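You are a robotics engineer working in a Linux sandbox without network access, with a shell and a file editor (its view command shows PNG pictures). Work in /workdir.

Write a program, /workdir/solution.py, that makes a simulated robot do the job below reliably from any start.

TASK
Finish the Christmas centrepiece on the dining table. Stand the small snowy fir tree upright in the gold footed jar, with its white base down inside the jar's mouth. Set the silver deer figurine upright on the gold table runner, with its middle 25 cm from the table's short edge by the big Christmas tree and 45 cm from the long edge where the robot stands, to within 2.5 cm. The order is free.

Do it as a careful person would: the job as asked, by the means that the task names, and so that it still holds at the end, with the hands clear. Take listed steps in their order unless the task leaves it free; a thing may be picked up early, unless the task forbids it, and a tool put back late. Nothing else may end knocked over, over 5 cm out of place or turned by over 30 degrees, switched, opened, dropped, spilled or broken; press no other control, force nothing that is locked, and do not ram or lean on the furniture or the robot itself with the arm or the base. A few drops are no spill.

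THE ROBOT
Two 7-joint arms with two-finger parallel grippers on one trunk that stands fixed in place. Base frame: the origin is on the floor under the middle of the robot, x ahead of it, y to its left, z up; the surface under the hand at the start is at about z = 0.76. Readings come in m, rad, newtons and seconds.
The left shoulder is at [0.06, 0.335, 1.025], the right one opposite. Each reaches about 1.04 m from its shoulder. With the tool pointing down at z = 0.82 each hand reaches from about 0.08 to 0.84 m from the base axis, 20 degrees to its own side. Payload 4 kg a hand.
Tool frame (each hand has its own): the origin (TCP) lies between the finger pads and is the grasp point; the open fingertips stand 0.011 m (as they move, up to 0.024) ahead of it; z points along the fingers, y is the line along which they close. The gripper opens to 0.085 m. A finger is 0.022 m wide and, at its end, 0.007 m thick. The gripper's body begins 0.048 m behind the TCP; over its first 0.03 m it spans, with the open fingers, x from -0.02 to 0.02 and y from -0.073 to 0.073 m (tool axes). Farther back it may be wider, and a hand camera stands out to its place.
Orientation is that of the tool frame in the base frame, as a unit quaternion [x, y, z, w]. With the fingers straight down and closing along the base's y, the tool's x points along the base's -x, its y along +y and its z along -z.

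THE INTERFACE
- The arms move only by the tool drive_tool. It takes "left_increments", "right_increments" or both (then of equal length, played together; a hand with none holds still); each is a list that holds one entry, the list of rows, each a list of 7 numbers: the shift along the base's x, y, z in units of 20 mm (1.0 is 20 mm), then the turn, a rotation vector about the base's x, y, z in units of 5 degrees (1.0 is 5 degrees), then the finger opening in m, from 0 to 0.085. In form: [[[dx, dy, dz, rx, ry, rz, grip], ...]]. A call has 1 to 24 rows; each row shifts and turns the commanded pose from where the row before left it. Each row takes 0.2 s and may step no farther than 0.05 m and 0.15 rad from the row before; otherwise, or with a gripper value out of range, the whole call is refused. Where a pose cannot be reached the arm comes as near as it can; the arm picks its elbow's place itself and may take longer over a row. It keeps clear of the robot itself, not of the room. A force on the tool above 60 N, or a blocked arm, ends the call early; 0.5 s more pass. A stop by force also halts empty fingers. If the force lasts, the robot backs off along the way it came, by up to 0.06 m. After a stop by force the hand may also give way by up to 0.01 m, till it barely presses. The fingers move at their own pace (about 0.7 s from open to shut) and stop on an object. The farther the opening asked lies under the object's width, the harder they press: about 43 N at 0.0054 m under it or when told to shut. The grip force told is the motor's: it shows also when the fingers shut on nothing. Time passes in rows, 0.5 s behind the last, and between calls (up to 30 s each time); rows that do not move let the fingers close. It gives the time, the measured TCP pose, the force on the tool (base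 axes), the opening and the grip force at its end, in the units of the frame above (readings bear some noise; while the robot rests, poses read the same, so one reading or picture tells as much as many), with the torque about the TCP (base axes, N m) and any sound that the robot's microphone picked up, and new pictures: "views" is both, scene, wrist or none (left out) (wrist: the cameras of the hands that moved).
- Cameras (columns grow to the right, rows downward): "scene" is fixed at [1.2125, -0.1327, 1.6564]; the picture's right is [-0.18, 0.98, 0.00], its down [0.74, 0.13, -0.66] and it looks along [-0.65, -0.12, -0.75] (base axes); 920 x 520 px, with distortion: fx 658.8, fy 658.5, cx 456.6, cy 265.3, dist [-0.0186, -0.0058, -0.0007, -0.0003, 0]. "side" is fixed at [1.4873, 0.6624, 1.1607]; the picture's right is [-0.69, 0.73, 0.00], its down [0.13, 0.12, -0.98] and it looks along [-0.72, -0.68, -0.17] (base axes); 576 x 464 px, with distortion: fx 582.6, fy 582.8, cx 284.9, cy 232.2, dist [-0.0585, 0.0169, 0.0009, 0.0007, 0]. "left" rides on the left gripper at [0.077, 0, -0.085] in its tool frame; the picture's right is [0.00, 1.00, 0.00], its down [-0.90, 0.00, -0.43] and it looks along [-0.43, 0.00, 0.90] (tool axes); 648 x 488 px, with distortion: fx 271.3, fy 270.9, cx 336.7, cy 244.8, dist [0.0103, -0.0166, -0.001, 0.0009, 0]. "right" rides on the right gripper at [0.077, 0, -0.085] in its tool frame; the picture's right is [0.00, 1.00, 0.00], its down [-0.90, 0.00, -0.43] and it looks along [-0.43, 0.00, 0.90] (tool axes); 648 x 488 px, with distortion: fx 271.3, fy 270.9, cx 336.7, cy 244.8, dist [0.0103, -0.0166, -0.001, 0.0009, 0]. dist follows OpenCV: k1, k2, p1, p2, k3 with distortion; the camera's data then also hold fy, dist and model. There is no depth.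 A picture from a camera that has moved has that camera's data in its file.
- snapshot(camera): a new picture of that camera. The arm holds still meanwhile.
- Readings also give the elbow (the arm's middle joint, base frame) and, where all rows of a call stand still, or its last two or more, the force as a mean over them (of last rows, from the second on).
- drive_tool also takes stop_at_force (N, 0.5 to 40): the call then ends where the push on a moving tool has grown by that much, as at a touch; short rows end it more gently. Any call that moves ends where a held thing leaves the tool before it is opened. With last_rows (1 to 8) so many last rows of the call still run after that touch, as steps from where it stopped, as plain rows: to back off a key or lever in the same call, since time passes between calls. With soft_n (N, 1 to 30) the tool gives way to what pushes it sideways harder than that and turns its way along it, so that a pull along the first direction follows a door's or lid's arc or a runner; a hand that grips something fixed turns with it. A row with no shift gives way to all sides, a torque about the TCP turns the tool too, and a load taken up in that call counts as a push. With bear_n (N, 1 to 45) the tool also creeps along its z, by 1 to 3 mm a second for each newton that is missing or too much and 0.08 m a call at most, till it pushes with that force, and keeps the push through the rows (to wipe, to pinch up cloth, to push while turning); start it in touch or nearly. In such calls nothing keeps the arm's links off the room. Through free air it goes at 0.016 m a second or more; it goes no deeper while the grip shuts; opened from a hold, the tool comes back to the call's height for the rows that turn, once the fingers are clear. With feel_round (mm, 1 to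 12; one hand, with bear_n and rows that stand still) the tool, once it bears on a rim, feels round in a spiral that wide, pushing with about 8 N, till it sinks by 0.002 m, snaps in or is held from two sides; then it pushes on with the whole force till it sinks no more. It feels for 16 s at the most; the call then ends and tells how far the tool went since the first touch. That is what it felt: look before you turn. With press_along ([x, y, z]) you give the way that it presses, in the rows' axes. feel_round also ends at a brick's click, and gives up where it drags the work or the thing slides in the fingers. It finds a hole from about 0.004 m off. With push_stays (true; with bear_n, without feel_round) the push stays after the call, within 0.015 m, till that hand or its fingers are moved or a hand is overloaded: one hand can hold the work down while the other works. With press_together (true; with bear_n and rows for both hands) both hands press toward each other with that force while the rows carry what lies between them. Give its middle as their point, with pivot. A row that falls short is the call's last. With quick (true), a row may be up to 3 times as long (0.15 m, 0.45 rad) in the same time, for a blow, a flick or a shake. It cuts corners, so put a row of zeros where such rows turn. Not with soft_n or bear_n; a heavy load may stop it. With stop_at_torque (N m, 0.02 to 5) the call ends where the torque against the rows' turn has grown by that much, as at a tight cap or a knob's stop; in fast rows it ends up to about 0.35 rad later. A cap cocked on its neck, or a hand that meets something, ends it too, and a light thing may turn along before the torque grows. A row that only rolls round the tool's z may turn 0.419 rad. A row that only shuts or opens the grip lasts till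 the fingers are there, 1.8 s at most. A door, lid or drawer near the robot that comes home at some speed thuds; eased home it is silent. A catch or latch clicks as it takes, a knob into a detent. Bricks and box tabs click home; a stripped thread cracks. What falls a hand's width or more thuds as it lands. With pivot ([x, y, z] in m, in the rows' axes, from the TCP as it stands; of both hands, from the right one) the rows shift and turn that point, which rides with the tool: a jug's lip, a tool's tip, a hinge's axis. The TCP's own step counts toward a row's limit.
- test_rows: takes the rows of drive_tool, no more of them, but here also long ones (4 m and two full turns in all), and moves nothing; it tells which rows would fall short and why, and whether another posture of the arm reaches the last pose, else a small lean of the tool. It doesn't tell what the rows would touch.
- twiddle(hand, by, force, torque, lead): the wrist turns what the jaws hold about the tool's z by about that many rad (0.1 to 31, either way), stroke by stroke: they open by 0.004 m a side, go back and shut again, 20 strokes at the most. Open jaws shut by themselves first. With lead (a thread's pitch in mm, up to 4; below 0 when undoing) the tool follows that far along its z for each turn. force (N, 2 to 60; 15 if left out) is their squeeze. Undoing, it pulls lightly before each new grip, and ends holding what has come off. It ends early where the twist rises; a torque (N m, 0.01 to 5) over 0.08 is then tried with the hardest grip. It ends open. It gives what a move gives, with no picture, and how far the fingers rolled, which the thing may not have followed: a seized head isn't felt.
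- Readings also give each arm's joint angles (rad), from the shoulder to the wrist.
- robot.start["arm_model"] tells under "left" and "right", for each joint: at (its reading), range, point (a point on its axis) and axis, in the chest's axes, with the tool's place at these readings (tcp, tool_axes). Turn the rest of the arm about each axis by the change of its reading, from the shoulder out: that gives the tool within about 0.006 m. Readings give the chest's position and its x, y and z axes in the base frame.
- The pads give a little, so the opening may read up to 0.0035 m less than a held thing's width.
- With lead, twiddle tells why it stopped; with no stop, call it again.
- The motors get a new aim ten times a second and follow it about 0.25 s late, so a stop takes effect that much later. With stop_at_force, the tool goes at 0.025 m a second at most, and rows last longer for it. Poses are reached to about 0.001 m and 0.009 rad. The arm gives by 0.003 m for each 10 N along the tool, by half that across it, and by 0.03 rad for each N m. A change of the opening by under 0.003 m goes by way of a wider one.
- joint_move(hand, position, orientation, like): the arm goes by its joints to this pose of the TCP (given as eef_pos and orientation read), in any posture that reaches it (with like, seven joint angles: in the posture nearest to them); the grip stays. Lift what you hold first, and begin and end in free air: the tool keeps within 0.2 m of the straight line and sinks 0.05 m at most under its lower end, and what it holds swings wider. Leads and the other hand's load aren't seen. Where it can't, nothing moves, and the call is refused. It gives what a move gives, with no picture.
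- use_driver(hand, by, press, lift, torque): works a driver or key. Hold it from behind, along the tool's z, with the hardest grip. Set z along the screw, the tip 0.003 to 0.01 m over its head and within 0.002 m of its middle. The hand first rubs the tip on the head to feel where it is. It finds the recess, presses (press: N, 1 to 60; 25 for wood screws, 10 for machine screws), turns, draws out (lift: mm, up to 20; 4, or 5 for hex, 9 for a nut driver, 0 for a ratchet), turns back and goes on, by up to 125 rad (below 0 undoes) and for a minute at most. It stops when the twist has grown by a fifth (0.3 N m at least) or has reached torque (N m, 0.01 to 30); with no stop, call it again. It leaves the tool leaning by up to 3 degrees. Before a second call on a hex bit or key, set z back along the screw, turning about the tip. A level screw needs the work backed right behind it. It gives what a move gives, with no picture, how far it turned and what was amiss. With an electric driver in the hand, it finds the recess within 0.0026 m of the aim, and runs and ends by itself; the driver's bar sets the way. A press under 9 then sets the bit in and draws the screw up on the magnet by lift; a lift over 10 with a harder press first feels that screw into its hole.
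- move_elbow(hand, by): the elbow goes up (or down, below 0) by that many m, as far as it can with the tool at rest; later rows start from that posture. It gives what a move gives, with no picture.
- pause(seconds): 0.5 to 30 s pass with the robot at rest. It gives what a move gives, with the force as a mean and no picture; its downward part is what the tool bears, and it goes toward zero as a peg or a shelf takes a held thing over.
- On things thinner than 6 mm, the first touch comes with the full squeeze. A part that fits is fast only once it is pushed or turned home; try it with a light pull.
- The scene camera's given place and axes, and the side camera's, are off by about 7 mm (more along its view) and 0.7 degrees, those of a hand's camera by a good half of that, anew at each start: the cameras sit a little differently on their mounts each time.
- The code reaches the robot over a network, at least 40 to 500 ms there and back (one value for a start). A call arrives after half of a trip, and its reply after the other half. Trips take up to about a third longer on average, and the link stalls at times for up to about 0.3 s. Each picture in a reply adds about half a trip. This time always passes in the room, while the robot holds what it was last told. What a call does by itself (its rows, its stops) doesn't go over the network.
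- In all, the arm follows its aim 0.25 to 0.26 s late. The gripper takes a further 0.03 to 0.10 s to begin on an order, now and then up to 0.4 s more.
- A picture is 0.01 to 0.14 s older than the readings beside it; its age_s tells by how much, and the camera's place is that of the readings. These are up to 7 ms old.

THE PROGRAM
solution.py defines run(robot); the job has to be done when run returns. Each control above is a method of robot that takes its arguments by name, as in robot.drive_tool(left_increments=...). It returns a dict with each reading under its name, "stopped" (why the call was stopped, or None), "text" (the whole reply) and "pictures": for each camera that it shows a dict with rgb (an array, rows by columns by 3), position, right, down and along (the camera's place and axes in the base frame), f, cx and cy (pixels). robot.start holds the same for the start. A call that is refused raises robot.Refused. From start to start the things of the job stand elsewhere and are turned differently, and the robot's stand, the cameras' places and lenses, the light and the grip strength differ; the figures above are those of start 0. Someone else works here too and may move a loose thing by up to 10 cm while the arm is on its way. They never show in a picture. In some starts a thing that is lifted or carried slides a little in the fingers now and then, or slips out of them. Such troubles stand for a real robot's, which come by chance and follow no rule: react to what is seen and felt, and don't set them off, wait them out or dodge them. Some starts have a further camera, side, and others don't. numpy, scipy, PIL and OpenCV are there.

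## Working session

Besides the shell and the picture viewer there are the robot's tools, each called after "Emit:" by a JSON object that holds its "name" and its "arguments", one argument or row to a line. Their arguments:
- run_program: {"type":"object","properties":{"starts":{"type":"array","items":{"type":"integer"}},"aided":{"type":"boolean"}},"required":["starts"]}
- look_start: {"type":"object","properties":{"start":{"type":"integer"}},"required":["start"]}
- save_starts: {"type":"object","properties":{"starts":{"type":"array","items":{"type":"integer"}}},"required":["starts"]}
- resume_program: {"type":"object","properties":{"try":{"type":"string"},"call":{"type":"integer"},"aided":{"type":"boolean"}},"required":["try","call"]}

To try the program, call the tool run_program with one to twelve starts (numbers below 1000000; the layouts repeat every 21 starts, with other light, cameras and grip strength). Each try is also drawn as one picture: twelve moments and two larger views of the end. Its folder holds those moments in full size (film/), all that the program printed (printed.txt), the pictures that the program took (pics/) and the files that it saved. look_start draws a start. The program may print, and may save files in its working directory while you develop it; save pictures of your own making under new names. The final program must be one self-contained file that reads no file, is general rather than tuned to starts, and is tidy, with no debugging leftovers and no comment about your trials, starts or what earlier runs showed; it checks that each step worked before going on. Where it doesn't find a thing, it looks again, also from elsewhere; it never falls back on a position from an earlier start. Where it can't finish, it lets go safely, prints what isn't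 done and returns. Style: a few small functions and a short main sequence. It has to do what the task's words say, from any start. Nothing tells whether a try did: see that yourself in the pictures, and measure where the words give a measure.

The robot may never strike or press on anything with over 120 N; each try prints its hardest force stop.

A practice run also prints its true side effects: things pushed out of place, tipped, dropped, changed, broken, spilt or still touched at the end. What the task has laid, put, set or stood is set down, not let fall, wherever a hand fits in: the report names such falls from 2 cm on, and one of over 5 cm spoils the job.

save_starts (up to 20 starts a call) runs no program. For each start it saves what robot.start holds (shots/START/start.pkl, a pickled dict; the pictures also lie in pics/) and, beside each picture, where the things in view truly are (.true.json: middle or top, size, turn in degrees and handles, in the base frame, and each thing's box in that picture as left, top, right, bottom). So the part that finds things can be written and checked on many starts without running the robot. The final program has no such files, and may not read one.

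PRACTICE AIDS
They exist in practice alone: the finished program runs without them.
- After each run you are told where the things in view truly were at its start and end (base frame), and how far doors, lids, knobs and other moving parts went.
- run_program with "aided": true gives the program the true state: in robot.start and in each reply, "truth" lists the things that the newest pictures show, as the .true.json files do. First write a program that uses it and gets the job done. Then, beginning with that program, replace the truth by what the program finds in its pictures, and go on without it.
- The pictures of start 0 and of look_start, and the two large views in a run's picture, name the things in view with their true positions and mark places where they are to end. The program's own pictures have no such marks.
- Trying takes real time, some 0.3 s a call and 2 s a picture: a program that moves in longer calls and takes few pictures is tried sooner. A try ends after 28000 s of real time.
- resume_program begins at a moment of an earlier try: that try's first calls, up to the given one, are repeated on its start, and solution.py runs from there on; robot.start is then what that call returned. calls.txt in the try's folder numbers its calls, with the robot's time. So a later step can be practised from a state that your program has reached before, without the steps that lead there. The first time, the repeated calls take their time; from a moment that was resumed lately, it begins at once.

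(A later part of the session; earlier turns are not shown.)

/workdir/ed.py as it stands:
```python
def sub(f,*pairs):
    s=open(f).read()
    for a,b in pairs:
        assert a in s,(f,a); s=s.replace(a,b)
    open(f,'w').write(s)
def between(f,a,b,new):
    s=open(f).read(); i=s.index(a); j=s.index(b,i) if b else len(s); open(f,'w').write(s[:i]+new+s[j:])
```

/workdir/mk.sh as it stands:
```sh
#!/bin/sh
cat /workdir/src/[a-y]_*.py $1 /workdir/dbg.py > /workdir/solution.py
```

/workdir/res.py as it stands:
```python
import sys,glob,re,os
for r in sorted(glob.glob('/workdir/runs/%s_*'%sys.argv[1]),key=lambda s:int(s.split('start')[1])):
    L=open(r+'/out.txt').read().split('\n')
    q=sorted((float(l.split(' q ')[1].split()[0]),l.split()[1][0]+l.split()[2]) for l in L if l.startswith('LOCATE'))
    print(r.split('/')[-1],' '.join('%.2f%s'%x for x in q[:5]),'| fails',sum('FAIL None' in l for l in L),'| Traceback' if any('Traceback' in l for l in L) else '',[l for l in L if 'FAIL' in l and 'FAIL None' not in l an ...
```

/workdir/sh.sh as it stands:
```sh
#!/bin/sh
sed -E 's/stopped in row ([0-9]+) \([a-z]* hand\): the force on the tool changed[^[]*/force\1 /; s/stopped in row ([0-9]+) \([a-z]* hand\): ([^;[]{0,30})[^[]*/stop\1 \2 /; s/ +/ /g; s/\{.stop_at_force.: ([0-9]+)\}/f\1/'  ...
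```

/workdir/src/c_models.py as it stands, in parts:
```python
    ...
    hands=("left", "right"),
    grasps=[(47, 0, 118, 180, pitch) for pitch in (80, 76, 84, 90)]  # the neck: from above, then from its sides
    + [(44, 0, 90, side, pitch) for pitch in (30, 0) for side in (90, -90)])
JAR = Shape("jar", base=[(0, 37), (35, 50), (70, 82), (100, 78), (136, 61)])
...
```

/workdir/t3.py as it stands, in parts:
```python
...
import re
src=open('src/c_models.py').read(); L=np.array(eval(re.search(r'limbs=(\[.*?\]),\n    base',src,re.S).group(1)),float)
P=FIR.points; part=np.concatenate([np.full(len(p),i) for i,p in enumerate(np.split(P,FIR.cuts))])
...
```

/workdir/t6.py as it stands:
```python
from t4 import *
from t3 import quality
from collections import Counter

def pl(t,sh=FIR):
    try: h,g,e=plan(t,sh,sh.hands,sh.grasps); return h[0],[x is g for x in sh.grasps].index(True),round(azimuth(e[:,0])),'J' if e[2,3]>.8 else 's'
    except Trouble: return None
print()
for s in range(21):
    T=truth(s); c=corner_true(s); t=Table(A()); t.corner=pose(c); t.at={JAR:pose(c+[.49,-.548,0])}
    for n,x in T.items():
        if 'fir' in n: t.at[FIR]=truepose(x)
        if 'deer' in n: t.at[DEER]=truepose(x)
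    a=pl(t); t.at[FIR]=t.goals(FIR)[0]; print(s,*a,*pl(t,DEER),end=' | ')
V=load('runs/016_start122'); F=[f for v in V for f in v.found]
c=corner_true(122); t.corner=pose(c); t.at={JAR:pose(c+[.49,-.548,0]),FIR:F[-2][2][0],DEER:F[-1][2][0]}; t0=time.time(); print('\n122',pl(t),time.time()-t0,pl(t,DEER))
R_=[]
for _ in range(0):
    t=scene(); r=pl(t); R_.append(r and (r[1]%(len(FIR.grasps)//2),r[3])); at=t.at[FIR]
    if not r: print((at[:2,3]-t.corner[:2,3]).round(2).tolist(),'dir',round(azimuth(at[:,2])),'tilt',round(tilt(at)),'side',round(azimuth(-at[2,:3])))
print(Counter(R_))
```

```bash
cd /workdir && python - <<'EOF'
from ed import *
sub('src/c_models.py',('''    grasps=[(47, 0, 118, 180, pitch) for pitch in (80, 76, 84, 90)]  # the neck: from above, then from its sides
    + [(44, 0, 90, side, pitch) for pitch in (30, 0) for side in (90, -90)])''',
'''    grasps=[  # the neck from above, with the palm just over the nose; then from its sides
        (47, 0, 122, 180, 80), (47, 0, 121, 180, 84), (47, 0, 125, 180, 77), (47, 0, 120, 180, 90),
        (44, 0, 90, 90, 30), (44, 0, 90, -90, 30), (44, 0, 90, 90, 0), (44, 0, 90, -90, 0)])'''))
EOF
cat src/[a-y]_*.py > /tmp/final.py; awk 'length>120{print FILENAME":"NR": "length}' /tmp/final.py; python -m pyflakes /tmp/final.py 2>&1 | head; python -m pycodestyle --max-line-length=120 /tmp/final.py 2>&1 | head; awk 'length>120' /tmp/final.py; ./mk.sh; python t6.py
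```

```text
/tmp/final.py:318: 122
python3.13: No module named pyflakes
python3.13: No module named pycodestyle
    seen = sample(clear, pixels + 2.5 * out) * sample(clear, pixels + 5 * out) * sample(view.free, pixels - 4 * out) > 0.9

0 r 0 -70 J l 0 170 s | 1 r 0 -70 J l 0 170 s | 2 r 0 -70 J l 0 170 s | 3 r 0 -70 J l 0 170 s | 4 r 0 -70 J l 0 170 s | 5 r 0 -70 J l 0 170 s | 6 r 1 -70 J l 0 170 s | 7 r 0 -70 J l 0 170 s | 8 r 3 -55 J l 0 170 s | 9 r 0 -70 J l 0 170 s | 10 r 0 -70 J l 0 170 s | 11 r 0 -70 J l 0 170 s | 12 r 0 -70 J l 0 170 s | 13 r 0 -70 J l 0 170 s | 14 r 0 -70 J l 0 170 s | 15 r 1 -70 J l 0 170 s | 16 r 0 -70 J l 0 170 s | 17 r 0 -70 J l 0 170 s | 18 r 0 -70 J l 0 170 s | 19 r 0 -70 J l 0 170 s | 20 r 0 -70 J l 0 170 s | 
122 ('r', 24, -30, 's') 0.299424409866333 None
Counter()
```

Emit:
{"name": "run_program", "arguments": {
  "starts": [147,148,149,150,151,152,153,154,155,156,157,158]
}}

```text
start 147: the program ran to its end; ended at 598 s after 327 calls; force stops 0; side effects: none; picture: runs/022_start147/film.png
truly, at the start (base frame, m): small snowy fir tree middle [0.553, -0.172, 0.905], turned -90.0 degrees; jar top [0.84, -0.198, 0.803], turned -90.0 degrees; deer figurine middle [0.418, 0.036, 0.844], turned -90.0 degrees; table runner middle [0.846, -0.663, 0.761], its own corners [[0.672, 0.255, 0.761], [0.672, -1.576, 0.761], [1.017, -1.579, 0.761], [1.017, 0.252, 0.761]], 100% lying open; glitter bauble middle [0.496, 0.463, 1.035], turned -11.0 degrees
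truly, at the end (base frame, m): small snowy fir tree middle [0.833, -0.171, 0.967], turned -70.0 degrees; deer figurine middle [0.8, 0.098, 0.846], turned 168.0 degrees; table runner middle [0.846, -0.663, 0.761], its own corners [[0.672, 0.255, 0.761], [0.672, -1.576, 0.761], [1.017, -1.579, 0.761], [1.017, 0.252, 0.761]], 100% lying open; glitter bauble middle [0.496, 0.463, 1.035], turned -11.0 degrees; bauble middle [0.402, 0.613, 1.229], turned -31.0 degrees; glitter bauble middle [0.47, 0.613, 1.346], turned -20.0 degrees

start 148: the program ran to its end; ended at 531 s after 339 calls; force stops 0; side effects: none; picture: runs/022_start148/film.png
truly, at the start (base frame, m): small snowy fir tree middle [0.453, -0.172, 0.905], turned -90.0 degrees; deer figurine middle [0.309, 0.179, 0.844], turned -90.0 degrees; table runner middle [0.746, -0.663, 0.761], its own corners [[0.572, 0.255, 0.761], [0.572, -1.576, 0.761], [0.917, -1.579, 0.761], [0.917, 0.252, 0.761]], 100% lying open; glitter bauble middle [0.396, 0.463, 1.035], turned -11.0 degrees; jar lid middle [0.67, -0.307, 0.816], turned -50.0 degrees; footed jar middle [0.74, -0.198, 0.829], turned -90.0 degrees; pine sprig middle [0.781, -0.353, 0.913], turned -115.0 degrees; hammered ball ornament middle [0.616, -0.447, 0.798], turned -120.0 degrees; bauble middle [0.294, 0.561, 0.912], turned -28.0 degrees
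truly, at the end (base frame, m): small snowy fir tree middle [0.741, -0.169, 0.968], turned -76.0 degrees; deer figurine middle [0.7, 0.099, 0.846], turned 169.0 degrees; table runner middle [0.746, -0.663, 0.761], its own corners [[0.572, 0.255, 0.761], [0.572, -1.576, 0.761], [0.917, -1.579, 0.761], [0.917, 0.252, 0.761]], 100% lying open; glitter bauble middle [0.396, 0.463, 1.035], turned -11.0 degrees; bauble middle [0.302, 0.613, 1.229], turned -31.0 degrees
Trying again: the deer is not where it was expected

start 149: the program ran to its end; ended at 470 s after 285 calls; force stops 0; side effects: none; picture: runs/022_start149/film.png
truly, at the start (base frame, m): small snowy fir tree middle [0.553, -0.122, 0.905], turned -90.0 degrees; jar top [0.84, -0.148, 0.803], turned -90.0 degrees; deer figurine middle [0.469, 0.164, 0.844], turned -90.0 degrees; table runner middle [0.846, -0.613, 0.761], its own corners [[0.672, 0.305, 0.761], [0.672, -1.526, 0.761], [1.017, -1.529, 0.761], [1.017, 0.302, 0.761]], 100% lying open; glitter bauble middle [0.496, 0.513, 1.035], turned -11.0 degrees; bauble middle [0.394, 0.611, 0.912], turned -28.0 degrees; bauble middle [0.402, 0.663, 1.229], turned -31.0 degrees
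truly, at the end (base frame, m): small snowy fir tree middle [0.833, -0.121, 0.969], turned -69.0 degrees; deer figurine middle [0.801, 0.149, 0.845], turned 169.0 degrees; table runner middle [0.846, -0.613, 0.761], its own corners [[0.672, 0.305, 0.761], [0.672, -1.526, 0.761], [1.017, -1.529, 0.761], [1.017, 0.302, 0.761]], 100% lying open; glitter bauble middle [0.496, 0.513, 1.035], turned -11.0 degrees; bauble middle [0.402, 0.663, 1.229], turned -31.0 degrees

start 150: the program ran to its end; ended at 502 s after 334 calls; force stops 0; side effects: none; picture: runs/022_start150/film.png
truly, at the start (base frame, m): small snowy fir tree middle [0.5, -0.176, 0.906], turned -90.0 degrees; jar top [0.79, -0.198, 0.803], turned -90.0 degrees; deer figurine middle [0.355, 0.128, 0.844], turned -90.0 degrees; table runner middle [0.796, -0.663, 0.761], its own corners [[0.623, 0.255, 0.761], [0.622, -1.577, 0.761], [0.967, -1.579, 0.761], [0.967, 0.252, 0.761]], 100% lying open; glitter bauble middle [0.446, 0.463, 1.035], turned -11.0 degrees; jar lid middle [0.72, -0.307, 0.816], turned -50.0 degrees; footed jar middle [0.79, -0.198, 0.829], turned -90.0 degrees; hammered ball ornament middle [0.666, -0.447, 0.798], turned -120.0 degrees; pine sprig middle [0.831, -0.353, 0.913], turned -115.0 degrees; tuft of snow batting middle [0.816, -0.382, 0.823]; toy sleigh middle [0.807, -0.399, 0.831], turned -115.0 degrees
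truly, at the end (base frame, m): small snowy fir tree middle [0.785, -0.169, 0.969], turned -70.0 degrees; deer figurine middle [0.749, 0.1, 0.846], turned 170.0 degrees; table runner middle [0.796, -0.663, 0.761], its own corners [[0.622, 0.254, 0.761], [0.622, -1.577, 0.761], [0.967, -1.579, 0.761], [0.967, 0.252, 0.761]], 100% lying open; glitter bauble middle [0.446, 0.463, 1.035], turned -11.0 degrees
Trying again: the deer is not where it was expected

start 151: the program ran to its end; ended at 590 s after 333 calls; force stops 0; side effects: none; picture: runs/022_start151/film.png
truly, at the start (base frame, m): small snowy fir tree middle [0.464, -0.173, 0.905], turned 1.0 degrees; deer figurine middle [0.408, 0.204, 0.844], turned -90.0 degrees; table runner middle [0.796, -0.613, 0.761], its own corners [[0.623, 0.305, 0.761], [0.622, -1.527, 0.761], [0.967, -1.529, 0.761], [0.967, 0.302, 0.761]], 100% lying open; jar lid middle [0.72, -0.257, 0.816], turned -50.0 degrees; glitter bauble middle [0.446, 0.513, 1.035], turned -11.0 degrees; pine sprig middle [0.831, -0.303, 0.913], turned -115.0 degrees; footed jar middle [0.79, -0.148, 0.829], turned -90.0 degrees; hammered ball ornament middle [0.666, -0.397, 0.798], turned -120.0 degrees; tuft of snow batting middle [0.816, -0.332, 0.823]; toy sleigh middle [0.807, -0.349, 0.831], turned -115.0 degrees
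truly, at the end (base frame, m): small snowy fir tree middle [0.783, -0.121, 0.967], turned -70.0 degrees; deer figurine middle [0.749, 0.152, 0.846], turned 169.0 degrees; table runner middle [0.796, -0.613, 0.761], its own corners [[0.623, 0.305, 0.761], [0.622, -1.527, 0.761], [0.967, -1.529, 0.761], [0.967, 0.302, 0.761]], 100% lying open; glitter bauble middle [0.446, 0.513, 1.035], turned -11.0 degrees; bauble middle [0.352, 0.663, 1.229], turned -31.0 degrees
Trying again: the fir is not where it was expected

start 152: the program ran to its end; ended at 699 s after 462 calls; force stops 0; side effects: none; picture: runs/022_start152/film.png
truly, at the start (base frame, m): small snowy fir tree middle [0.39, -0.24, 0.905], turned 85.0 degrees; jar top [0.79, -0.198, 0.803], turned -90.0 degrees; deer figurine middle [0.411, 0.18, 0.844], turned -90.0 degrees; table runner middle [0.796, -0.663, 0.761], its own corners [[0.622, 0.255, 0.761], [0.622, -1.576, 0.761], [0.967, -1.579, 0.761], [0.967, 0.252, 0.761]], 100% lying open; glitter bauble middle [0.446, 0.463, 1.035], turned -11.0 degrees
truly, at the end (base frame, m): small snowy fir tree middle [0.783, -0.171, 0.968], turned -70.0 degrees; deer figurine middle [0.752, 0.098, 0.846], turned 169.0 degrees; table runner middle [0.796, -0.663, 0.761], its own corners [[0.622, 0.255, 0.761], [0.622, -1.576, 0.761], [0.967, -1.579, 0.761], [0.967, 0.252, 0.761]], 100% lying open; glitter bauble middle [0.446, 0.463, 1.035], turned -11.0 degrees; bauble middle [0.352, 0.613, 1.229], turned -31.0 degrees
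Trying again: the fir is not where it was expected

start 153: the program ran to its end; ended at 1009 s after 584 calls; force stops 0; side effects: none; picture: runs/022_start153/film.png
truly, at the start (base frame, m): small snowy fir tree middle [0.342, -0.176, 0.905], turned 175.0 degrees; deer figurine middle [0.308, 0.136, 0.844], turned -90.0 degrees; table runner middle [0.746, -0.613, 0.761], its own corners [[0.572, 0.305, 0.761], [0.572, -1.526, 0.761], [0.917, -1.529, 0.761], [0.917, 0.302, 0.761]], 100% lying open; glitter bauble middle [0.396, 0.513, 1.035], turned -11.0 degrees; jar lid middle [0.67, -0.257, 0.816], turned -50.0 degrees; pine sprig middle [0.781, -0.303, 0.913], turned -115.0 degrees; hammered ball ornament middle [0.616, -0.397, 0.798], turned -120.0 degrees; footed jar middle [0.74, -0.148, 0.829], turned -90.0 degrees
truly, at the end (base frame, m): small snowy fir tree middle [0.733, -0.121, 0.968], turned -70.0 degrees; deer figurine middle [0.704, 0.148, 0.845], turned 169.0 degrees; table runner middle [0.746, -0.613, 0.761], its own corners [[0.572, 0.305, 0.761], [0.572, -1.526, 0.761], [0.917, -1.529, 0.761], [0.917, 0.302, 0.761]], 100% lying open; glitter bauble middle [0.396, 0.513, 1.035], turned -11.0 degrees
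Trying again: the fir is not where it was expected
Trying again: the fir is not in the fingers
The deer has slid in the fingers; setting it down for a new grip.

start 154: the program ran to its end; ended at 755 s after 474 calls; force stops 0; side effects: none; picture: runs/022_start154/film.png
truly, at the start (base frame, m): small snowy fir tree middle [0.503, -0.072, 0.905], turned -90.0 degrees; jar top [0.79, -0.098, 0.803], turned -90.0 degrees; deer figurine middle [0.348, 0.153, 0.844], turned -90.0 degrees; table runner middle [0.796, -0.563, 0.761], its own corners [[0.623, 0.355, 0.761], [0.622, -1.477, 0.761], [0.967, -1.479, 0.761], [0.967, 0.352, 0.761]], 100% lying open; glitter bauble middle [0.446, 0.563, 1.035], turned -11.0 degrees; hammered ball ornament middle [0.666, -0.347, 0.798], turned -120.0 degrees; jar lid middle [0.72, -0.207, 0.816], turned -50.0 degrees; pine sprig middle [0.831, -0.253, 0.913], turned -115.0 degrees; footed jar middle [0.79, -0.098, 0.829], turned -90.0 degrees; tuft of snow batting middle [0.816, -0.282, 0.823]; toy sleigh middle [0.807, -0.299, 0.831], turned -115.0 degrees; marbled platter middle [0.754, -0.509, 0.986], turned -87.0 degrees; plate easel middle [0.727, -0.51, 0.925], turned -87.0 degrees; bauble middle [0.344, 0.661, 0.912], turned -28.0 degrees
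truly, at the end (base frame, m): small snowy fir tree middle [0.784, -0.071, 0.967], turned -71.0 degrees; deer figurine middle [0.753, 0.198, 0.845], turned 170.0 degrees; table runner middle [0.796, -0.563, 0.761], its own corners [[0.623, 0.355, 0.761], [0.622, -1.477, 0.761], [0.967, -1.479, 0.761], [0.967, 0.352, 0.761]], 100% lying open; glitter bauble middle [0.446, 0.563, 1.035], turned -11.0 degrees
Trying again: the fir is not in the fingers

start 155: the program ran to its end; ended at 815 s after 528 calls; force stops 0; side effects: none; picture: runs/022_start155/film.png
truly, at the start (base frame, m): small snowy fir tree middle [0.407, -0.196, 0.905], turned 103.0 degrees; jar top [0.74, -0.148, 0.803], turned -90.0 degrees; deer figurine middle [0.324, 0.108, 0.844], turned -90.0 degrees; table runner middle [0.746, -0.613, 0.761], its own corners [[0.573, 0.305, 0.761], [0.572, -1.527, 0.761], [0.917, -1.529, 0.761], [0.917, 0.302, 0.761]], 100% lying open; glitter bauble middle [0.396, 0.513, 1.035], turned -11.0 degrees; jar lid middle [0.67, -0.257, 0.816], turned -50.0 degrees; pine sprig middle [0.781, -0.303, 0.913], turned -115.0 degrees; footed jar middle [0.74, -0.148, 0.829], turned -90.0 degrees; hammered ball ornament middle [0.616, -0.397, 0.798], turned -120.0 degrees
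truly, at the end (base frame, m): small snowy fir tree middle [0.733, -0.119, 0.968], turned -70.0 degrees; deer figurine middle [0.702, 0.149, 0.845], turned 169.0 degrees; table runner middle [0.746, -0.613, 0.761], its own corners [[0.573, 0.305, 0.761], [0.572, -1.527, 0.761], [0.917, -1.529, 0.761], [0.917, 0.302, 0.761]], 100% lying open; glitter bauble middle [0.396, 0.513, 1.035], turned -11.0 degrees
Trying again: the fir is not where it was expected
The deer has slid in the fingers; setting it down for a new grip.

start 156: the program ran to its end; ended at 1216 s after 845 calls; force stops 0; side effects: none; picture: runs/022_start156/film.png
truly, at the start (base frame, m): small snowy fir tree middle [0.478, -0.232, 0.905], turned -176.0 degrees; deer figurine middle [0.392, 0.143, 0.844], turned -90.0 degrees; table runner middle [0.796, -0.663, 0.761], its own corners [[0.623, 0.255, 0.761], [0.622, -1.577, 0.761], [0.967, -1.579, 0.761], [0.967, 0.252, 0.761]], 100% lying open; glitter bauble middle [0.446, 0.463, 1.035], turned -11.0 degrees
truly, at the end (base frame, m): small snowy fir tree middle [0.784, -0.171, 0.968], turned -70.0 degrees; deer figurine middle [0.751, 0.098, 0.846], turned 169.0 degrees; table runner middle [0.796, -0.663, 0.761], its own corners [[0.623, 0.255, 0.761], [0.622, -1.577, 0.761], [0.967, -1.579, 0.761], [0.967, 0.252, 0.761]], 100% lying open; glitter bauble middle [0.446, 0.463, 1.035], turned -11.0 degrees
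Trying again: the fir is not in the fingers
Trying again: the fir is not in the fingers
Trying again: the hand was stopped on its way to the fir
Trying again: the fir is not in the fingers
Trying again: the hand was stopped on its way to the fir
Trying again: the fir is not in the fingers

start 157: the program ran to its end; ended at 545 s after 349 calls; force stops 0; side effects: none; picture: runs/022_start157/film.png
truly, at the start (base frame, m): small snowy fir tree middle [0.421, -0.178, 0.905], turned 74.0 degrees; jar top [0.79, -0.148, 0.803], turned -90.0 degrees; deer figurine middle [0.373, 0.056, 0.844], turned -90.0 degrees; table runner middle [0.796, -0.613, 0.761], its own corners [[0.623, 0.305, 0.761], [0.622, -1.527, 0.761], [0.967, -1.529, 0.761], [0.967, 0.302, 0.761]], 100% lying open; hammered ball ornament middle [0.666, -0.397, 0.798], turned -120.0 degrees; jar lid middle [0.72, -0.257, 0.816], turned -50.0 degrees; pine sprig middle [0.831, -0.303, 0.913], turned -115.0 degrees; glitter bauble middle [0.446, 0.513, 1.035], turned -11.0 degrees; footed jar middle [0.79, -0.148, 0.829], turned -90.0 degrees; tuft of snow batting middle [0.816, -0.332, 0.823]; toy sleigh middle [0.807, -0.349, 0.831], turned -115.0 degrees; marbled platter middle [0.754, -0.559, 0.986], turned -87.0 degrees; plate easel middle [0.727, -0.56, 0.925], turned -87.0 degrees
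truly, at the end (base frame, m): small snowy fir tree middle [0.784, -0.12, 0.967], turned -70.0 degrees; deer figurine middle [0.752, 0.147, 0.846], turned 169.0 degrees; table runner middle [0.796, -0.613, 0.761], its own corners [[0.623, 0.305, 0.761], [0.622, -1.527, 0.761], [0.967, -1.529, 0.761], [0.967, 0.302, 0.761]], 100% lying open; glitter bauble middle [0.446, 0.513, 1.035], turned -11.0 degrees; bauble middle [0.352, 0.663, 1.229], turned -31.0 degrees
Trying again: the fir is not where it was expected

start 158: the program ran to its end; ended at 534 s after 335 calls; force stops 0; side effects: none; picture: runs/022_start158/film.png
truly, at the start (base frame, m): small snowy fir tree middle [0.503, -0.172, 0.905], turned -90.0 degrees; jar top [0.79, -0.198, 0.803], turned -90.0 degrees; deer figurine middle [0.367, 0.028, 0.844], turned -90.0 degrees; table runner middle [0.796, -0.663, 0.761], its own corners [[0.623, 0.255, 0.761], [0.622, -1.577, 0.761], [0.967, -1.579, 0.761], [0.967, 0.252, 0.761]], 100% lying open; glitter bauble middle [0.446, 0.463, 1.035], turned -11.0 degrees; jar lid middle [0.72, -0.307, 0.816], turned -50.0 degrees
truly, at the end (base frame, m): small snowy fir tree middle [0.786, -0.168, 0.967], turned -70.0 degrees; deer figurine middle [0.747, 0.102, 0.846], turned 169.0 degrees; table runner middle [0.796, -0.663, 0.761], its own corners [[0.622, 0.254, 0.761], [0.622, -1.577, 0.761], [0.967, -1.579, 0.761], [0.967, 0.252, 0.761]], 100% lying open; glitter bauble middle [0.446, 0.463, 1.035], turned -11.0 degrees
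Trying again: the deer is not where it was expected
```

```bash
cd /workdir; python res.py 022; grep -E "LOCATE fir (4|10).* q 0.[7-9]|PLAN fir|PRINT|HELD [0-9]+ fir|FAIL|shot" runs/022_start156/out.txt | awk '/shot/{s=$2;next}{print s,$0}' | head -48 | ./sh.sh 135; for s in 153 154; do grep -E "LOCATE fir (4|10).* q 0.[7-9]|PLAN fir|PRINT|HELD [0-9]+ fir|FAIL" runs/022_start$s/out.txt | grep -B4 -A1 "not in the fingers" | ./sh.sh 135; done
```

```text
022_start147 0.77d2 0.77f2 0.79d2 0.80d2 0.80d2 | fails 0  
022_start148 0.34d2 0.45d3 0.75d2 0.76d2 0.77d4 | fails 2  
022_start149 0.73f3 0.75d2 0.76f2 0.82d2 0.82f3 | fails 1  
022_start150 0.35d2 0.45d3 0.79d2 0.82d2 0.82f3 | fails 2  
022_start151 0.20f2 0.22f3 0.79f3 0.80d2 0.81f2 | fails 1  
022_start152 0.52f3 0.58f2 0.80d2 0.81f3 0.83d2 | fails 3  
022_start153 0.32f2 0.36f3 0.47f4 0.74f2 0.74f2 | fails 2  
022_start154 0.44f4 0.78f3 0.81f2 0.82f2 0.83d2 | fails 1  
022_start155 0.33f4 0.36f3 0.40f2 0.73d2 0.82d2 | fails 4  
022_start156 0.34f4 0.45f4 0.50f4 0.78d2 0.79f2 | fails 7  
022_start157 0.17f3 0.19f2 0.74d2 0.77f3 0.81f2 | fails 2  
022_start158 0.11d2 0.13d3 0.73d2 0.78f3 0.80d2 | fails 1  
9 LOCATE fir 10 [ 0.447 -0.231 0.76 ] yaw -176 tilt 1.2 q 0.89 4.6s
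9 PLAN fir left grasp [-0.027 0.01 0.232] hd 70 p 45 end [ 0.51 -0.162 0.76 ] yaw -60 tilt 0.0
20 HELD 139 fir [ 0.455 -0.239 0.798] yaw -175 tilt 1.4 | grasp [-0.025 0.008 0.232] hd 68 p 45 0.0485 25.0 -0.89 q 0.86
22 HELD 151 fir [ 0.484 -0.22 0.799] yaw -136 tilt 3.3 | grasp [-0.025 0.005 0.232] hd 65 p 47 0.0471 21.6 -0.61 q 0.91
24 HELD 164 fir [ 0.494 -0.189 0.801] yaw -98 tilt 1.2 | grasp [-0.025 0.006 0.23 ] hd 65 p 46 0.0471 22.0 -0.74 q 0.82
26 HELD 176 fir [ 0.505 -0.159 0.802] yaw -60 tilt 0.8 | grasp [-0.026 0.007 0.23 ] hd 65 p 46 0.0471 22.0 -1.15 q 0.90
28 HELD 182 fir [ 0.515 -0.157 0.766] yaw -66 tilt 0.8 | grasp [-0.025 0.002 0.231] hd 71 p 46 0.0438 23.0 -0.8 q 0.91
28 185 left [ 0.5 -0.141 0.988] hd 10 p 46 FAIL force12 [ 2.8 2.4 5.4 0.6 0.2 -1.8] F [0.1, 1.3, 1.2] gap 0.0438 q [ 1.6 0.9 1. 1.3 -0.
30 HELD 188 fir [ 0.512 -0.162 0.764] yaw -61 tilt 0.3 | grasp [-0.025 0.002 0.229] hd 71 p 46 0.0438 23.4 2.56 q 0.89
34 LOCATE fir 4 [ 0.514 -0.16 0.759] yaw -62 tilt 1.0 q 0.94 0.4s
34 PLAN fir right grasp [-0.027 0.01 0.232] hd 70 p 45 end [ 0.79 -0.198 0.822] yaw -70 tilt 0.0
45 HELD 264 fir [ 0.514 -0.147 0.797] yaw -61 tilt 1.5 | grasp [-0.025 0.008 0.233] hd 68 p 46 0.048 24.6 -0.73 q 0.91
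45 267 right [ 0.509 -0.128 1.172] hd 8 p 45 FAIL stop8 the held thing left the tool [ 0.4 1. -93.4 0. -0.1 -0.1] F [-1.3, -0.3, 0.9] g
45 PRINT Trying again: the fir is not in the fingers
49 LOCATE fir 4 [ 0.518 -0.046 0.802] yaw -140 tilt 71.8 q 0.87 8.8s
49 PLAN fir left grasp [-0.032 0.01 0.25 ] hd -135 p 15 end [ 0.566 -0.286 0.8 ] yaw -110 tilt 70.0
60 HELD 358 fir [ 0.53 -0.038 0.81 ] yaw -123 tilt 65.5 | grasp [-0.024 0.012 0.25 ] hd -140 p 20 0.0525 21.6 -0.15 q 0.87
60 363 left [0.526 0.199 1.063] hd 177 p 70 FAIL stop16 the held thing left the tool [ 0.4 -1. -53.9 -0.3 -0.1 -0.3] F [-0.4, 0.3, 0.2]
60 PRINT Trying again: the fir is not in the fingers
60 367 left [0.568 0.196 1.122] hd 177 p 70 FAIL None [-17.1 0.7 -44.6 -0.3 -0.7 -0. ] F [0.1, -0.4, -0.3] gap 0.085 q [ 0.2 0.8 -0. 0.
60 367 left [0.507 0.204 1.2 ] hd 178 p 71 FAIL None [ 40.8 -6.8 -115.6 0.2 -0.4 0.5] F [-0.6, 0.1, 0.1] gap 0.085 q [ 0.2 0.8 -0. 0.6 
64 LOCATE fir 4 [0.482 0.187 0.792] yaw -75 tilt 57.9 q 0.97 9.0s
64 PLAN fir left grasp [-0.034 0.01 0.257] hd 150 p 15 end [ 0.517 -0.296 0.889] yaw 10 tilt 100.0
71 443 left [0.641 0.366 0.896] hd 84 p 70 FAIL force2 [ 1.6 -5.4 11.5 0.3 0.5 0.6] F [0.4, -0.4, 0.3] gap 0.085 q [ 0.1 0.8 -0.1 1.2 0
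71 PRINT Trying again: the hand was stopped on its way to the fir
71 455 left [0.577 0.285 1.202] hd -134 p 57 FAIL None [-34.2 -14.7 0.2 3.2 1.4 29.8] F [0.6, -0.5, -0.5] gap 0.085 q [-0.3 0.6 -0.4 0.
75 LOCATE fir 4 [0.485 0.188 0.79 ] yaw -74 tilt 58.6 q 0.94 0.4s
75 PLAN fir left grasp [-0.034 0.01 0.257] hd 150 p 15 end [ 0.517 -0.296 0.889] yaw 10 tilt 100.0
82 506 left [0.641 0.364 0.898] hd 83 p 69 FAIL force2 [-1.3 -5. 7.6 -0. 0.2 -0.1] F [-0.7, -2.4, 0.0] gap 0.085 q [ 0.1 0.8 -0.1 1.3 0
84 513 left [0.639 0.359 0.946] hd 83 p 69 FAIL stop5 the held thing left the tool [ 1.9 1.5 1.6 -0.1 -0. -0.2] F [0.7, -0.4, -0.6] gap
84 PRINT Trying again: the fir is not in the fingers
84 526 left [0.587 0.296 1.233] hd -134 p 54 FAIL None [-46.7 -21.5 -9.3 5.3 2.1 37.7] F [0.7, 0.2, 0.5] gap 0.0852 q [-0.3 0.6 -0.4 0.
88 LOCATE fir 4 [0.469 0.198 0.79 ] yaw -79 tilt 58.7 q 0.95 0.4s
88 PLAN fir left grasp [-0.034 0.01 0.257] hd 150 p 15 end [ 0.516 -0.296 0.889] yaw 10 tilt 100.0
95 577 left [0.64 0.36 0.897] hd 78 p 69 FAIL force2 [-2.1 -2.1 10.8 -0.1 -0.1 0.6] F [-0.2, -2.2, 0.9] gap 0.0852 q [ 0.1 0.7 -0.1 1.3
95 PRINT Trying again: the hand was stopped on its way to the fir
95 589 left [0.57 0.288 1.199] hd -139 p 57 FAIL None [-34. -16. -0.8 3.8 1.2 32.5] F [-0.3, 0.4, 0.2] gap 0.0852 q [-0.4 0.7 -0.7 0.6 
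99 LOCATE fir 4 [0.469 0.198 0.791] yaw -79 tilt 58.9 q 0.93 0.5s
99 PLAN fir left grasp [-0.034 0.01 0.257] hd 150 p 15 end [ 0.517 -0.296 0.889] yaw 10 tilt 100.0
106 640 left [0.641 0.36 0.897] hd 78 p 69 FAIL force2 [-0.8 -2.7 6. -0.1 -0.2 0.2] F [-1.1, -1.8, 0.6] gap 0.0852 q [ 0.1 0.7 -0.1 1.3
110 HELD 651 fir [0.447 0.214 0.844] yaw -76 tilt 64.8 | grasp [-0.026 -0.002 0.26 ] hd 141 p 11 0.0331 23.0 -0.74 q 0.94
110 655 left [0.64 0.358 1.116] hd 78 p 69 FAIL stop16 the held thing left the tool [ 0.5 0.7 -63.5 -0.2 0.1 0.4] F [-0.7, -0.9, 0.6] g
110 PRINT Trying again: the fir is not in the fingers
110 667 left [0.617 0.328 1.298] hd -146 p 35 FAIL None [-81. -45.1 -39.7 18.2 5.7 58. ] F [0.1, -0.3, -0.8] gap 0.0852 q [-0.5 0.7 -0.
114 LOCATE fir 4 [0.468 0.229 0.821] yaw -163 tilt 94.1 q 0.93 8.5s
114 PLAN fir right grasp [-0.025 0.008 0.235] hd 55 p 15 end [ 0.51 -0.162 0.76 ] yaw -90 tilt 0.0
125 HELD 750 fir [0.47 0.234 0.863] yaw -161 tilt 94.6 | grasp [-0.027 0.01 0.236] hd 56 p 16 0.051 26.0 -0.62 q 0.91
127 HELD 759 fir [0.469 0.236 1.043] yaw -162 tilt 96.0 | grasp [-0.024 0.011 0.236] hd 57 p 16 0.051 25.1 -0.96 q 0.90
LOCATE fir 4 [ 0.325 -0.131 0.759] yaw -180 tilt 0.5 q 0.93 1.4s
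PLAN fir left grasp [-0.027 0.01 0.232] hd 40 p 45 end [ 0.739 -0.147 0.822] yaw -70 tilt 0.0
HELD 229 fir [ 0.343 -0.156 0.799] yaw -176 tilt 6.4 | grasp [-0.024 0.01 0.231] hd 28 p 46 0.051 22.5 -0.53 q 0.90
 232 left [ 0.354 -0.142 1.17 ] hd -141 p 46 FAIL stop10 the held thing left the tool [ 0.6 -0. -78.2 0.1 -0. -0.1] F [-0.2, 0.6, 0.8] 
PRINT Trying again: the fir is not in the fingers
LOCATE fir 4 [ 0.444 -0.123 0.797] yaw 140 tilt 67.1 q 0.94 8.9s
LOCATE fir 10 [ 0.499 -0.103 0.759] yaw -90 tilt 0.8 q 0.91 4.3s
PLAN fir right grasp [-0.027 0.01 0.232] hd 70 p 45 end [ 0.789 -0.097 0.822] yaw -70 tilt 0.0
HELD 141 fir [ 0.504 -0.089 0.798] yaw -89 tilt 2.3 | grasp [-0.026 0.007 0.233] hd 67 p 45 0.0486 22.1 -0.9 q 0.89
 144 right [ 0.508 -0.073 1.171] hd -20 p 45 FAIL stop8 the held thing left the tool [ -0.5 -0.3 -92.1 0.3 0.1 0.4] F [0.2, -0.2, -0.5]
PRINT Trying again: the fir is not in the fingers
LOCATE fir 4 [ 0.549 -0.011 0.802] yaw -166 tilt 72.3 q 0.91 10.8s
```

```bash
cd /workdir; ls; cat mk.sh; wc -l src/*; cat src/a_head.py src/b_shape.py src/c_models.py
```

```text
D.pkl
cams4.pkl
cands.pkl
dbg.py
deerV.pkl
dev.py
ed.py
ex.py
kin.py
lib0.py
mk.sh
mont.py
o1.txt
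o2.txt
p1.py
p2.py
p3.py
p4.py
pics
res.py
resume_init.py
runs
sh.sh
shots
solution.py
src
start0
t1.py
t10.py
t11.py
t12.py
t13.py
t14.py
t15.py
t16.py
t17.py
t18.py
t19.py
t2.py
t20.py
t21.py
t22.py
t23.py
t24.py
t3.py
t4.py
t5.py
t6.py
t7.py
t8.py
t9.py
topple.py
treeV.pkl
treecams.pkl
v
vis.py
#!/bin/sh
cat /workdir/src/[a-y]_*.py $1 /workdir/dbg.py > /workdir/solution.py
   89 src/a_head.py
   75 src/b_shape.py
   45 src/c_models.py
  178 src/d_see.py
   47 src/e_table.py
  103 src/f_arms.py
  112 src/g_scene.py
  210 src/h_work.py
  859 total
"""Stand the small fir in the footed jar, then set the deer on the table runner."""
from itertools import chain, combinations, cycle, product

import cv2
import numpy as np
from numpy.linalg import inv, norm
from scipy.ndimage import map_coordinates
from scipy.optimize import least_squares
from scipy.signal import fftconvolve
from scipy.spatial import KDTree
from scipy.spatial.transform import Rotation

TABLE_Z = 0.76
OPEN = 0.085
HAND_CAMERA = (0.077, 0, -0.085)
HANDS = ("left", "right")
OTHER = {"left": "right", "right": "left"}
SIDE = {"left": 1, "right": -1}
UP = np.array([0.0, 0.0, 1.0])


class Trouble(Exception):
    """A step did not work out."""


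# ---------------------------------------------------------------- poses (4 x 4 matrices)

def pose(place=(0, 0, 0), turn=Rotation.identity()):
    matrix = np.eye(4)
    matrix[:3, :3], matrix[:3, 3] = turn.as_matrix(), place
    return matrix


def euler(axes, *degrees):
    return Rotation.from_euler(axes, np.squeeze(degrees), degrees=True)


def yawed(degrees):
    return pose(turn=euler("z", degrees))


def pointing(place, heading, pitch, roll=0):
    """Tool pose, camera on top, that points along heading and down by pitch (degrees)."""
    return pose(place, euler("ZYZ", heading, 90 + pitch, 180 + roll))


def shifted(at, by):
    return pose(by) @ at


def placed(at, points):
    return np.asarray(points) @ at[:3, :3].T + at[:3, 3]


def nudged(at, change):
    """The pose shifted by change[:3] and turned about its origin by the vector change[3:]."""
    return pose(at[:3, 3] + change[:3], Rotation.from_rotvec(change[3:]) * Rotation.from_matrix(at[:3, :3]))


def difference(start, end):
    """The change that nudges start to end."""
    return np.r_[end[:3, 3] - start[:3, 3], Rotation.from_matrix(end[:3, :3] @ start[:3, :3].T).as_rotvec()]


def near(a, b, distance, degrees):
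    change = difference(a, b)
    return norm(change[:3]) < distance and norm(change[3:]) < np.radians(degrees)


def tilt(at):
    return np.degrees(np.arccos(np.clip(at[2, 2], -1, 1)))


def azimuth(vector):
    return np.degrees(np.arctan2(vector[1], vector[0]))


def backed(tool, by=0.12):
    return tool @ pose(-by * UP)


def raised(at, z):
    return shifted(at, UP * max(z - at[2, 3], 0))


def unit(vectors):
    return vectors / (norm(vectors, axis=-1, keepdims=True) + 1e-12)


# ---------------------------------------------------------------- shapes (given in mm)

def lathe(profile, base=(0, 0, 0), axis=UP):
    """Surface points and normals of a profile of (height, radius) turned about an axis."""
    profile = np.array(profile, float)
    length = np.r_[0, np.cumsum(norm(np.diff(profile, axis=0), axis=1))]
    steps = np.linspace(0, length[-1], int(length[-1] / 4) + 2)
    height, radius = (np.interp(steps, length, column)[:, None, None] for column in profile.T)
    side = unit(np.cross(axis, [0.6, 0.8, 0.1]))
    angles = np.linspace(0, 2 * np.pi, 16 + int(radius.max()) // 2, endpoint=False)[:, None]
    out = np.cos(angles) * side + np.sin(angles) * np.cross(axis, side)
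    normals = unit(np.gradient(height, axis=0) * out - np.gradient(radius, axis=0) * axis)
    return (base + height * axis + radius * out).reshape(-1, 3) / 1000, normals.reshape(-1, 3)


def limb(row):
    """A rod with round ends from (x, y, z, radius) of either end."""
    (a, ra), (b, rb) = (row[:3], row[3]), (row[4:7], row[7])
    arc = np.linspace(0, np.pi / 2, 6)
    profile = np.r_[ra * np.c_[-np.cos(arc), np.sin(arc)],
                    rb * np.c_[np.sin(arc), np.cos(arc)] + [norm(b - a), 0]]
    return lathe(profile, a, unit(b - a))


class Shape:
    """A thing made of convex parts. Its origin lies under its middle as it stands."""

    def __init__(self, name, limbs=(), base=None, hands=(), grasps=()):
        limbs = np.array(limbs, float).reshape(-1, 8)
        parts = [limb(row) for row in limbs] + ([lathe(base)] if base else [])
        self.name, self.hands = name, hands
        self.points, self.normals = (np.concatenate(column) for column in zip(*parts))
        self.points[:, 2] = np.maximum(self.points[:, 2], 0)
        self.foot = parts[-1][0] if base else self.points
        self.cuts = np.cumsum([len(points) for points, _ in parts])[:-1]
        core = np.concatenate([(limbs[:, :3] * (1 - t) + limbs[:, 4:7] * t) / 1000 for t in (0.4, 0.7, 1)])
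        if base:
            core = np.r_[core, (self.foot - 0.008 * parts[-1][1])[::89]]
        self.middle, surface = core.mean(0), KDTree(self.points)
        air = self.points + 0.025 * self.normals
        air = air[(surface.query(air)[0] > 0.02) & (air[:, 2] > 0)]
        self.probes = np.r_[core, air[np.linspace(0, len(air) - 1, len(core)).astype(int)]]
        self.signs = np.repeat(np.float32([1, -0.6]), len(core))
        self.grasps = [pointing(np.divide(grasp[:3], 1000), *grasp[3:]) for grasp in grasps]
        flipped = [grasp @ yawed(180) for grasp in self.grasps]
        self.grasps += [grasp for grasp in flipped if surface.query(placed(grasp, HAND_CAMERA))[0] > 0.06]

    def parts(self, at):
        return np.split(placed(at, self.points), self.cuts)

    def lowest(self, at):
        return self.points[(self.points @ at[2, :3]).argmin()]

    def lifted(self, at, z):
        """The pose moved up or down till the lowest point is at height z."""
        return shifted(at, (z - placed(at, self.lowest(at))[2]) * UP)

    def leaning(self, at, end):
        """The pose, leaning like at, from which the thing rolls about its lowest point onto end."""
        pivot = self.lowest(at)
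        return end @ pose(pivot, Rotation.align_vectors(end[2, :3], at[2, :3])[0]) @ pose(-pivot)

    def laid(self, at):
        """The pose lying along x, its middle over the origin, with the same side down as in at."""
        spin = azimuth(at[2, :2] * [-1, 1])
        poses = [self.lifted(pose(turn=euler("YZ", lean, spin)) @ pose(-self.middle), 0) for lean in range(50, 101, 5)]
        return min(poses, key=lambda lying: placed(lying, self.middle)[2])

    def rests(self, x, y, tilts):
        """Poses with the foot on the table, turned every way, at these tilts."""
        poses = [pose((x, y, TABLE_Z), euler("ZYZ", heading, lean, spin))
                 for lean in tilts for spin in range(0, 360, 20 if lean else 360) for heading in range(0, 360, 12)]
        return [shifted(at, -UP * (self.foot @ at[2, :3]).min()) for at in poses]


def mirrored(limbs):
    return limbs + [np.multiply(row, [1, -1, 1, 1] * 2) for row in limbs]


FIR = Shape(
    "fir",
    limbs=[(-22, 15, 211, 13, -48, 32, 281, 6), (-27, 13, 209, 8, -43, 1, 264, 9),
           (-9, 7, 182, 11, -9, 0, 250, 8), (-20, -3, 168, 6, -26, -22, 223, 8),
           (-13, 27, 162, 15, -30, 76, 216, 7), (-21, 21, 169, 9, -60, 56, 205, 8),
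           (-8, 26, 164, 12, 8, 56, 205, 7), (-29, 9, 117, 11, -102, 1, 176, 8),
           (-27, 7, 131, 11, -79, 29, 162, 7), (-28, 12, 108, 10, -93, 49, 122, 6),
           (-31, 22, 114, 9, -67, 72, 146, 7), (-10, 29, 108, 10, -51, 89, 119, 7),
           (15, 26, 116, 10, 29, 104, 171, 5), (6, -5, 120, 12, 34, -10, 186, 8),
           (-1, -26, 116, 5, -16, -89, 181, 12), (-7, -34, 114, 6, -68, -80, 179, 7),
           (0, -16, 121, 13, -12, -47, 177, 8), (-5, 11, 110, 12, -26, 17, 209, 10),
           (1, -10, 112, 11, 29, -36, 156, 9), (7, 9, 109, 8, 23, 31, 167, 8)],
    base=[(0, 0), (0, 29), (4, 37), (12, 46), (24, 51.5), (45, 53.7), (92, 55.7), (106, 42), (116, 0)],
    hands=("right", "left"),
    grasps=[  # (x, y, z, heading, pitch, roll), the firmest first: the crown, its tip, then side branches
        (-27, 10, 232, 70, 45), (-27, 10, 232, 55, 45), (-27, 10, 232, 85, 45), (-27, 10, 232, 40, 45),
        (-27, 10, 231, 75, 72), (-27, 10, 218, 170, 60), (-26, 9, 240, 75, 25), (-26, 10, 230, 105, 30),
        (-27, 10, 228, 215, 45), (-27, 10, 228, 175, 45), (-25, 2, 230, 195, 30), (-22, 9, 225, 255, 30),
        (-25, 8, 235, 55, 15), (-27, 10, 245, 105, 15), (-25, 2, 230, 195, 15), (-27, 10, 245, 255, 15),
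        (-32, 10, 250, 225, 15), (-34, 10, 257, 150, 15), (-29, 11, 255, 285, 15), (-27, 10, 240, 85, 90),
        (-27, 10, 229, 170, 75), (-27, 10, 205, 278, 45), (-34, 14, 257, 5, 15), (-35, 8, 257, 320, 15),
        (-63, -76, 174, 90, 45, -75), (-63, -76, 174, 15, 15, 45), (-63, -76, 174, 30, 15, 30),
        (28, 98, 166, 240, 60, -30), (28, 98, 166, 270, 15, -15), (28, 98, 166, 270, 45, 45),
        (26, 89, 161, 240, 15, 30), (28, 98, 166, 225, -15, 30), (-15, -84, 175, 180, 15, -45),
        (-34, 14, 258, 0, -15), (-96, 2, 171, 330, -30, 30)])
DEER = Shape(
    "deer",
    limbs=[(33, 0, 28, 35, -62, 0, 30, 33), (43, 0, 43, 24, 44, 0, 115, 14),
           (44, 0, 133, 19, 79, 0, 163, 7), (-86, 0, 48, 10, -94, 0, 58, 5)]
    + mirrored([(-30, 24, 21, 25, -53, 11, 24, 38), (30, 16, 43, 22, 40, 14, 24, 26),
                (44, 30, 10, 14, 94, 29, 12, 7), (-68, 38, 9, 11, 6, 50, 8, 6),
                (32, 11, 147, 4, -19, 35, 132, 4), (-19, 35, 132, 4, -61, 36, 147, 3)]),
    hands=("left", "right"),
    grasps=[  # the neck from above, with the palm just over the nose; then from its sides
        (47, 0, 122, 180, 80), (47, 0, 121, 180, 84), (47, 0, 125, 180, 77), (47, 0, 120, 180, 90),
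        (44, 0, 90, 90, 30), (44, 0, 90, -90, 30), (44, 0, 90, 90, 0), (44, 0, 90, -90, 0)])
JAR = Shape("jar", base=[(0, 37), (35, 50), (70, 82), (100, 78), (136, 61)])
RIM_Z, RIM_RADIUS = TABLE_Z + 0.136, 0.0585
SEAT_Z = RIM_Z - 0.074  # the fir's tapered base fills the jar's mouth at this depth
```

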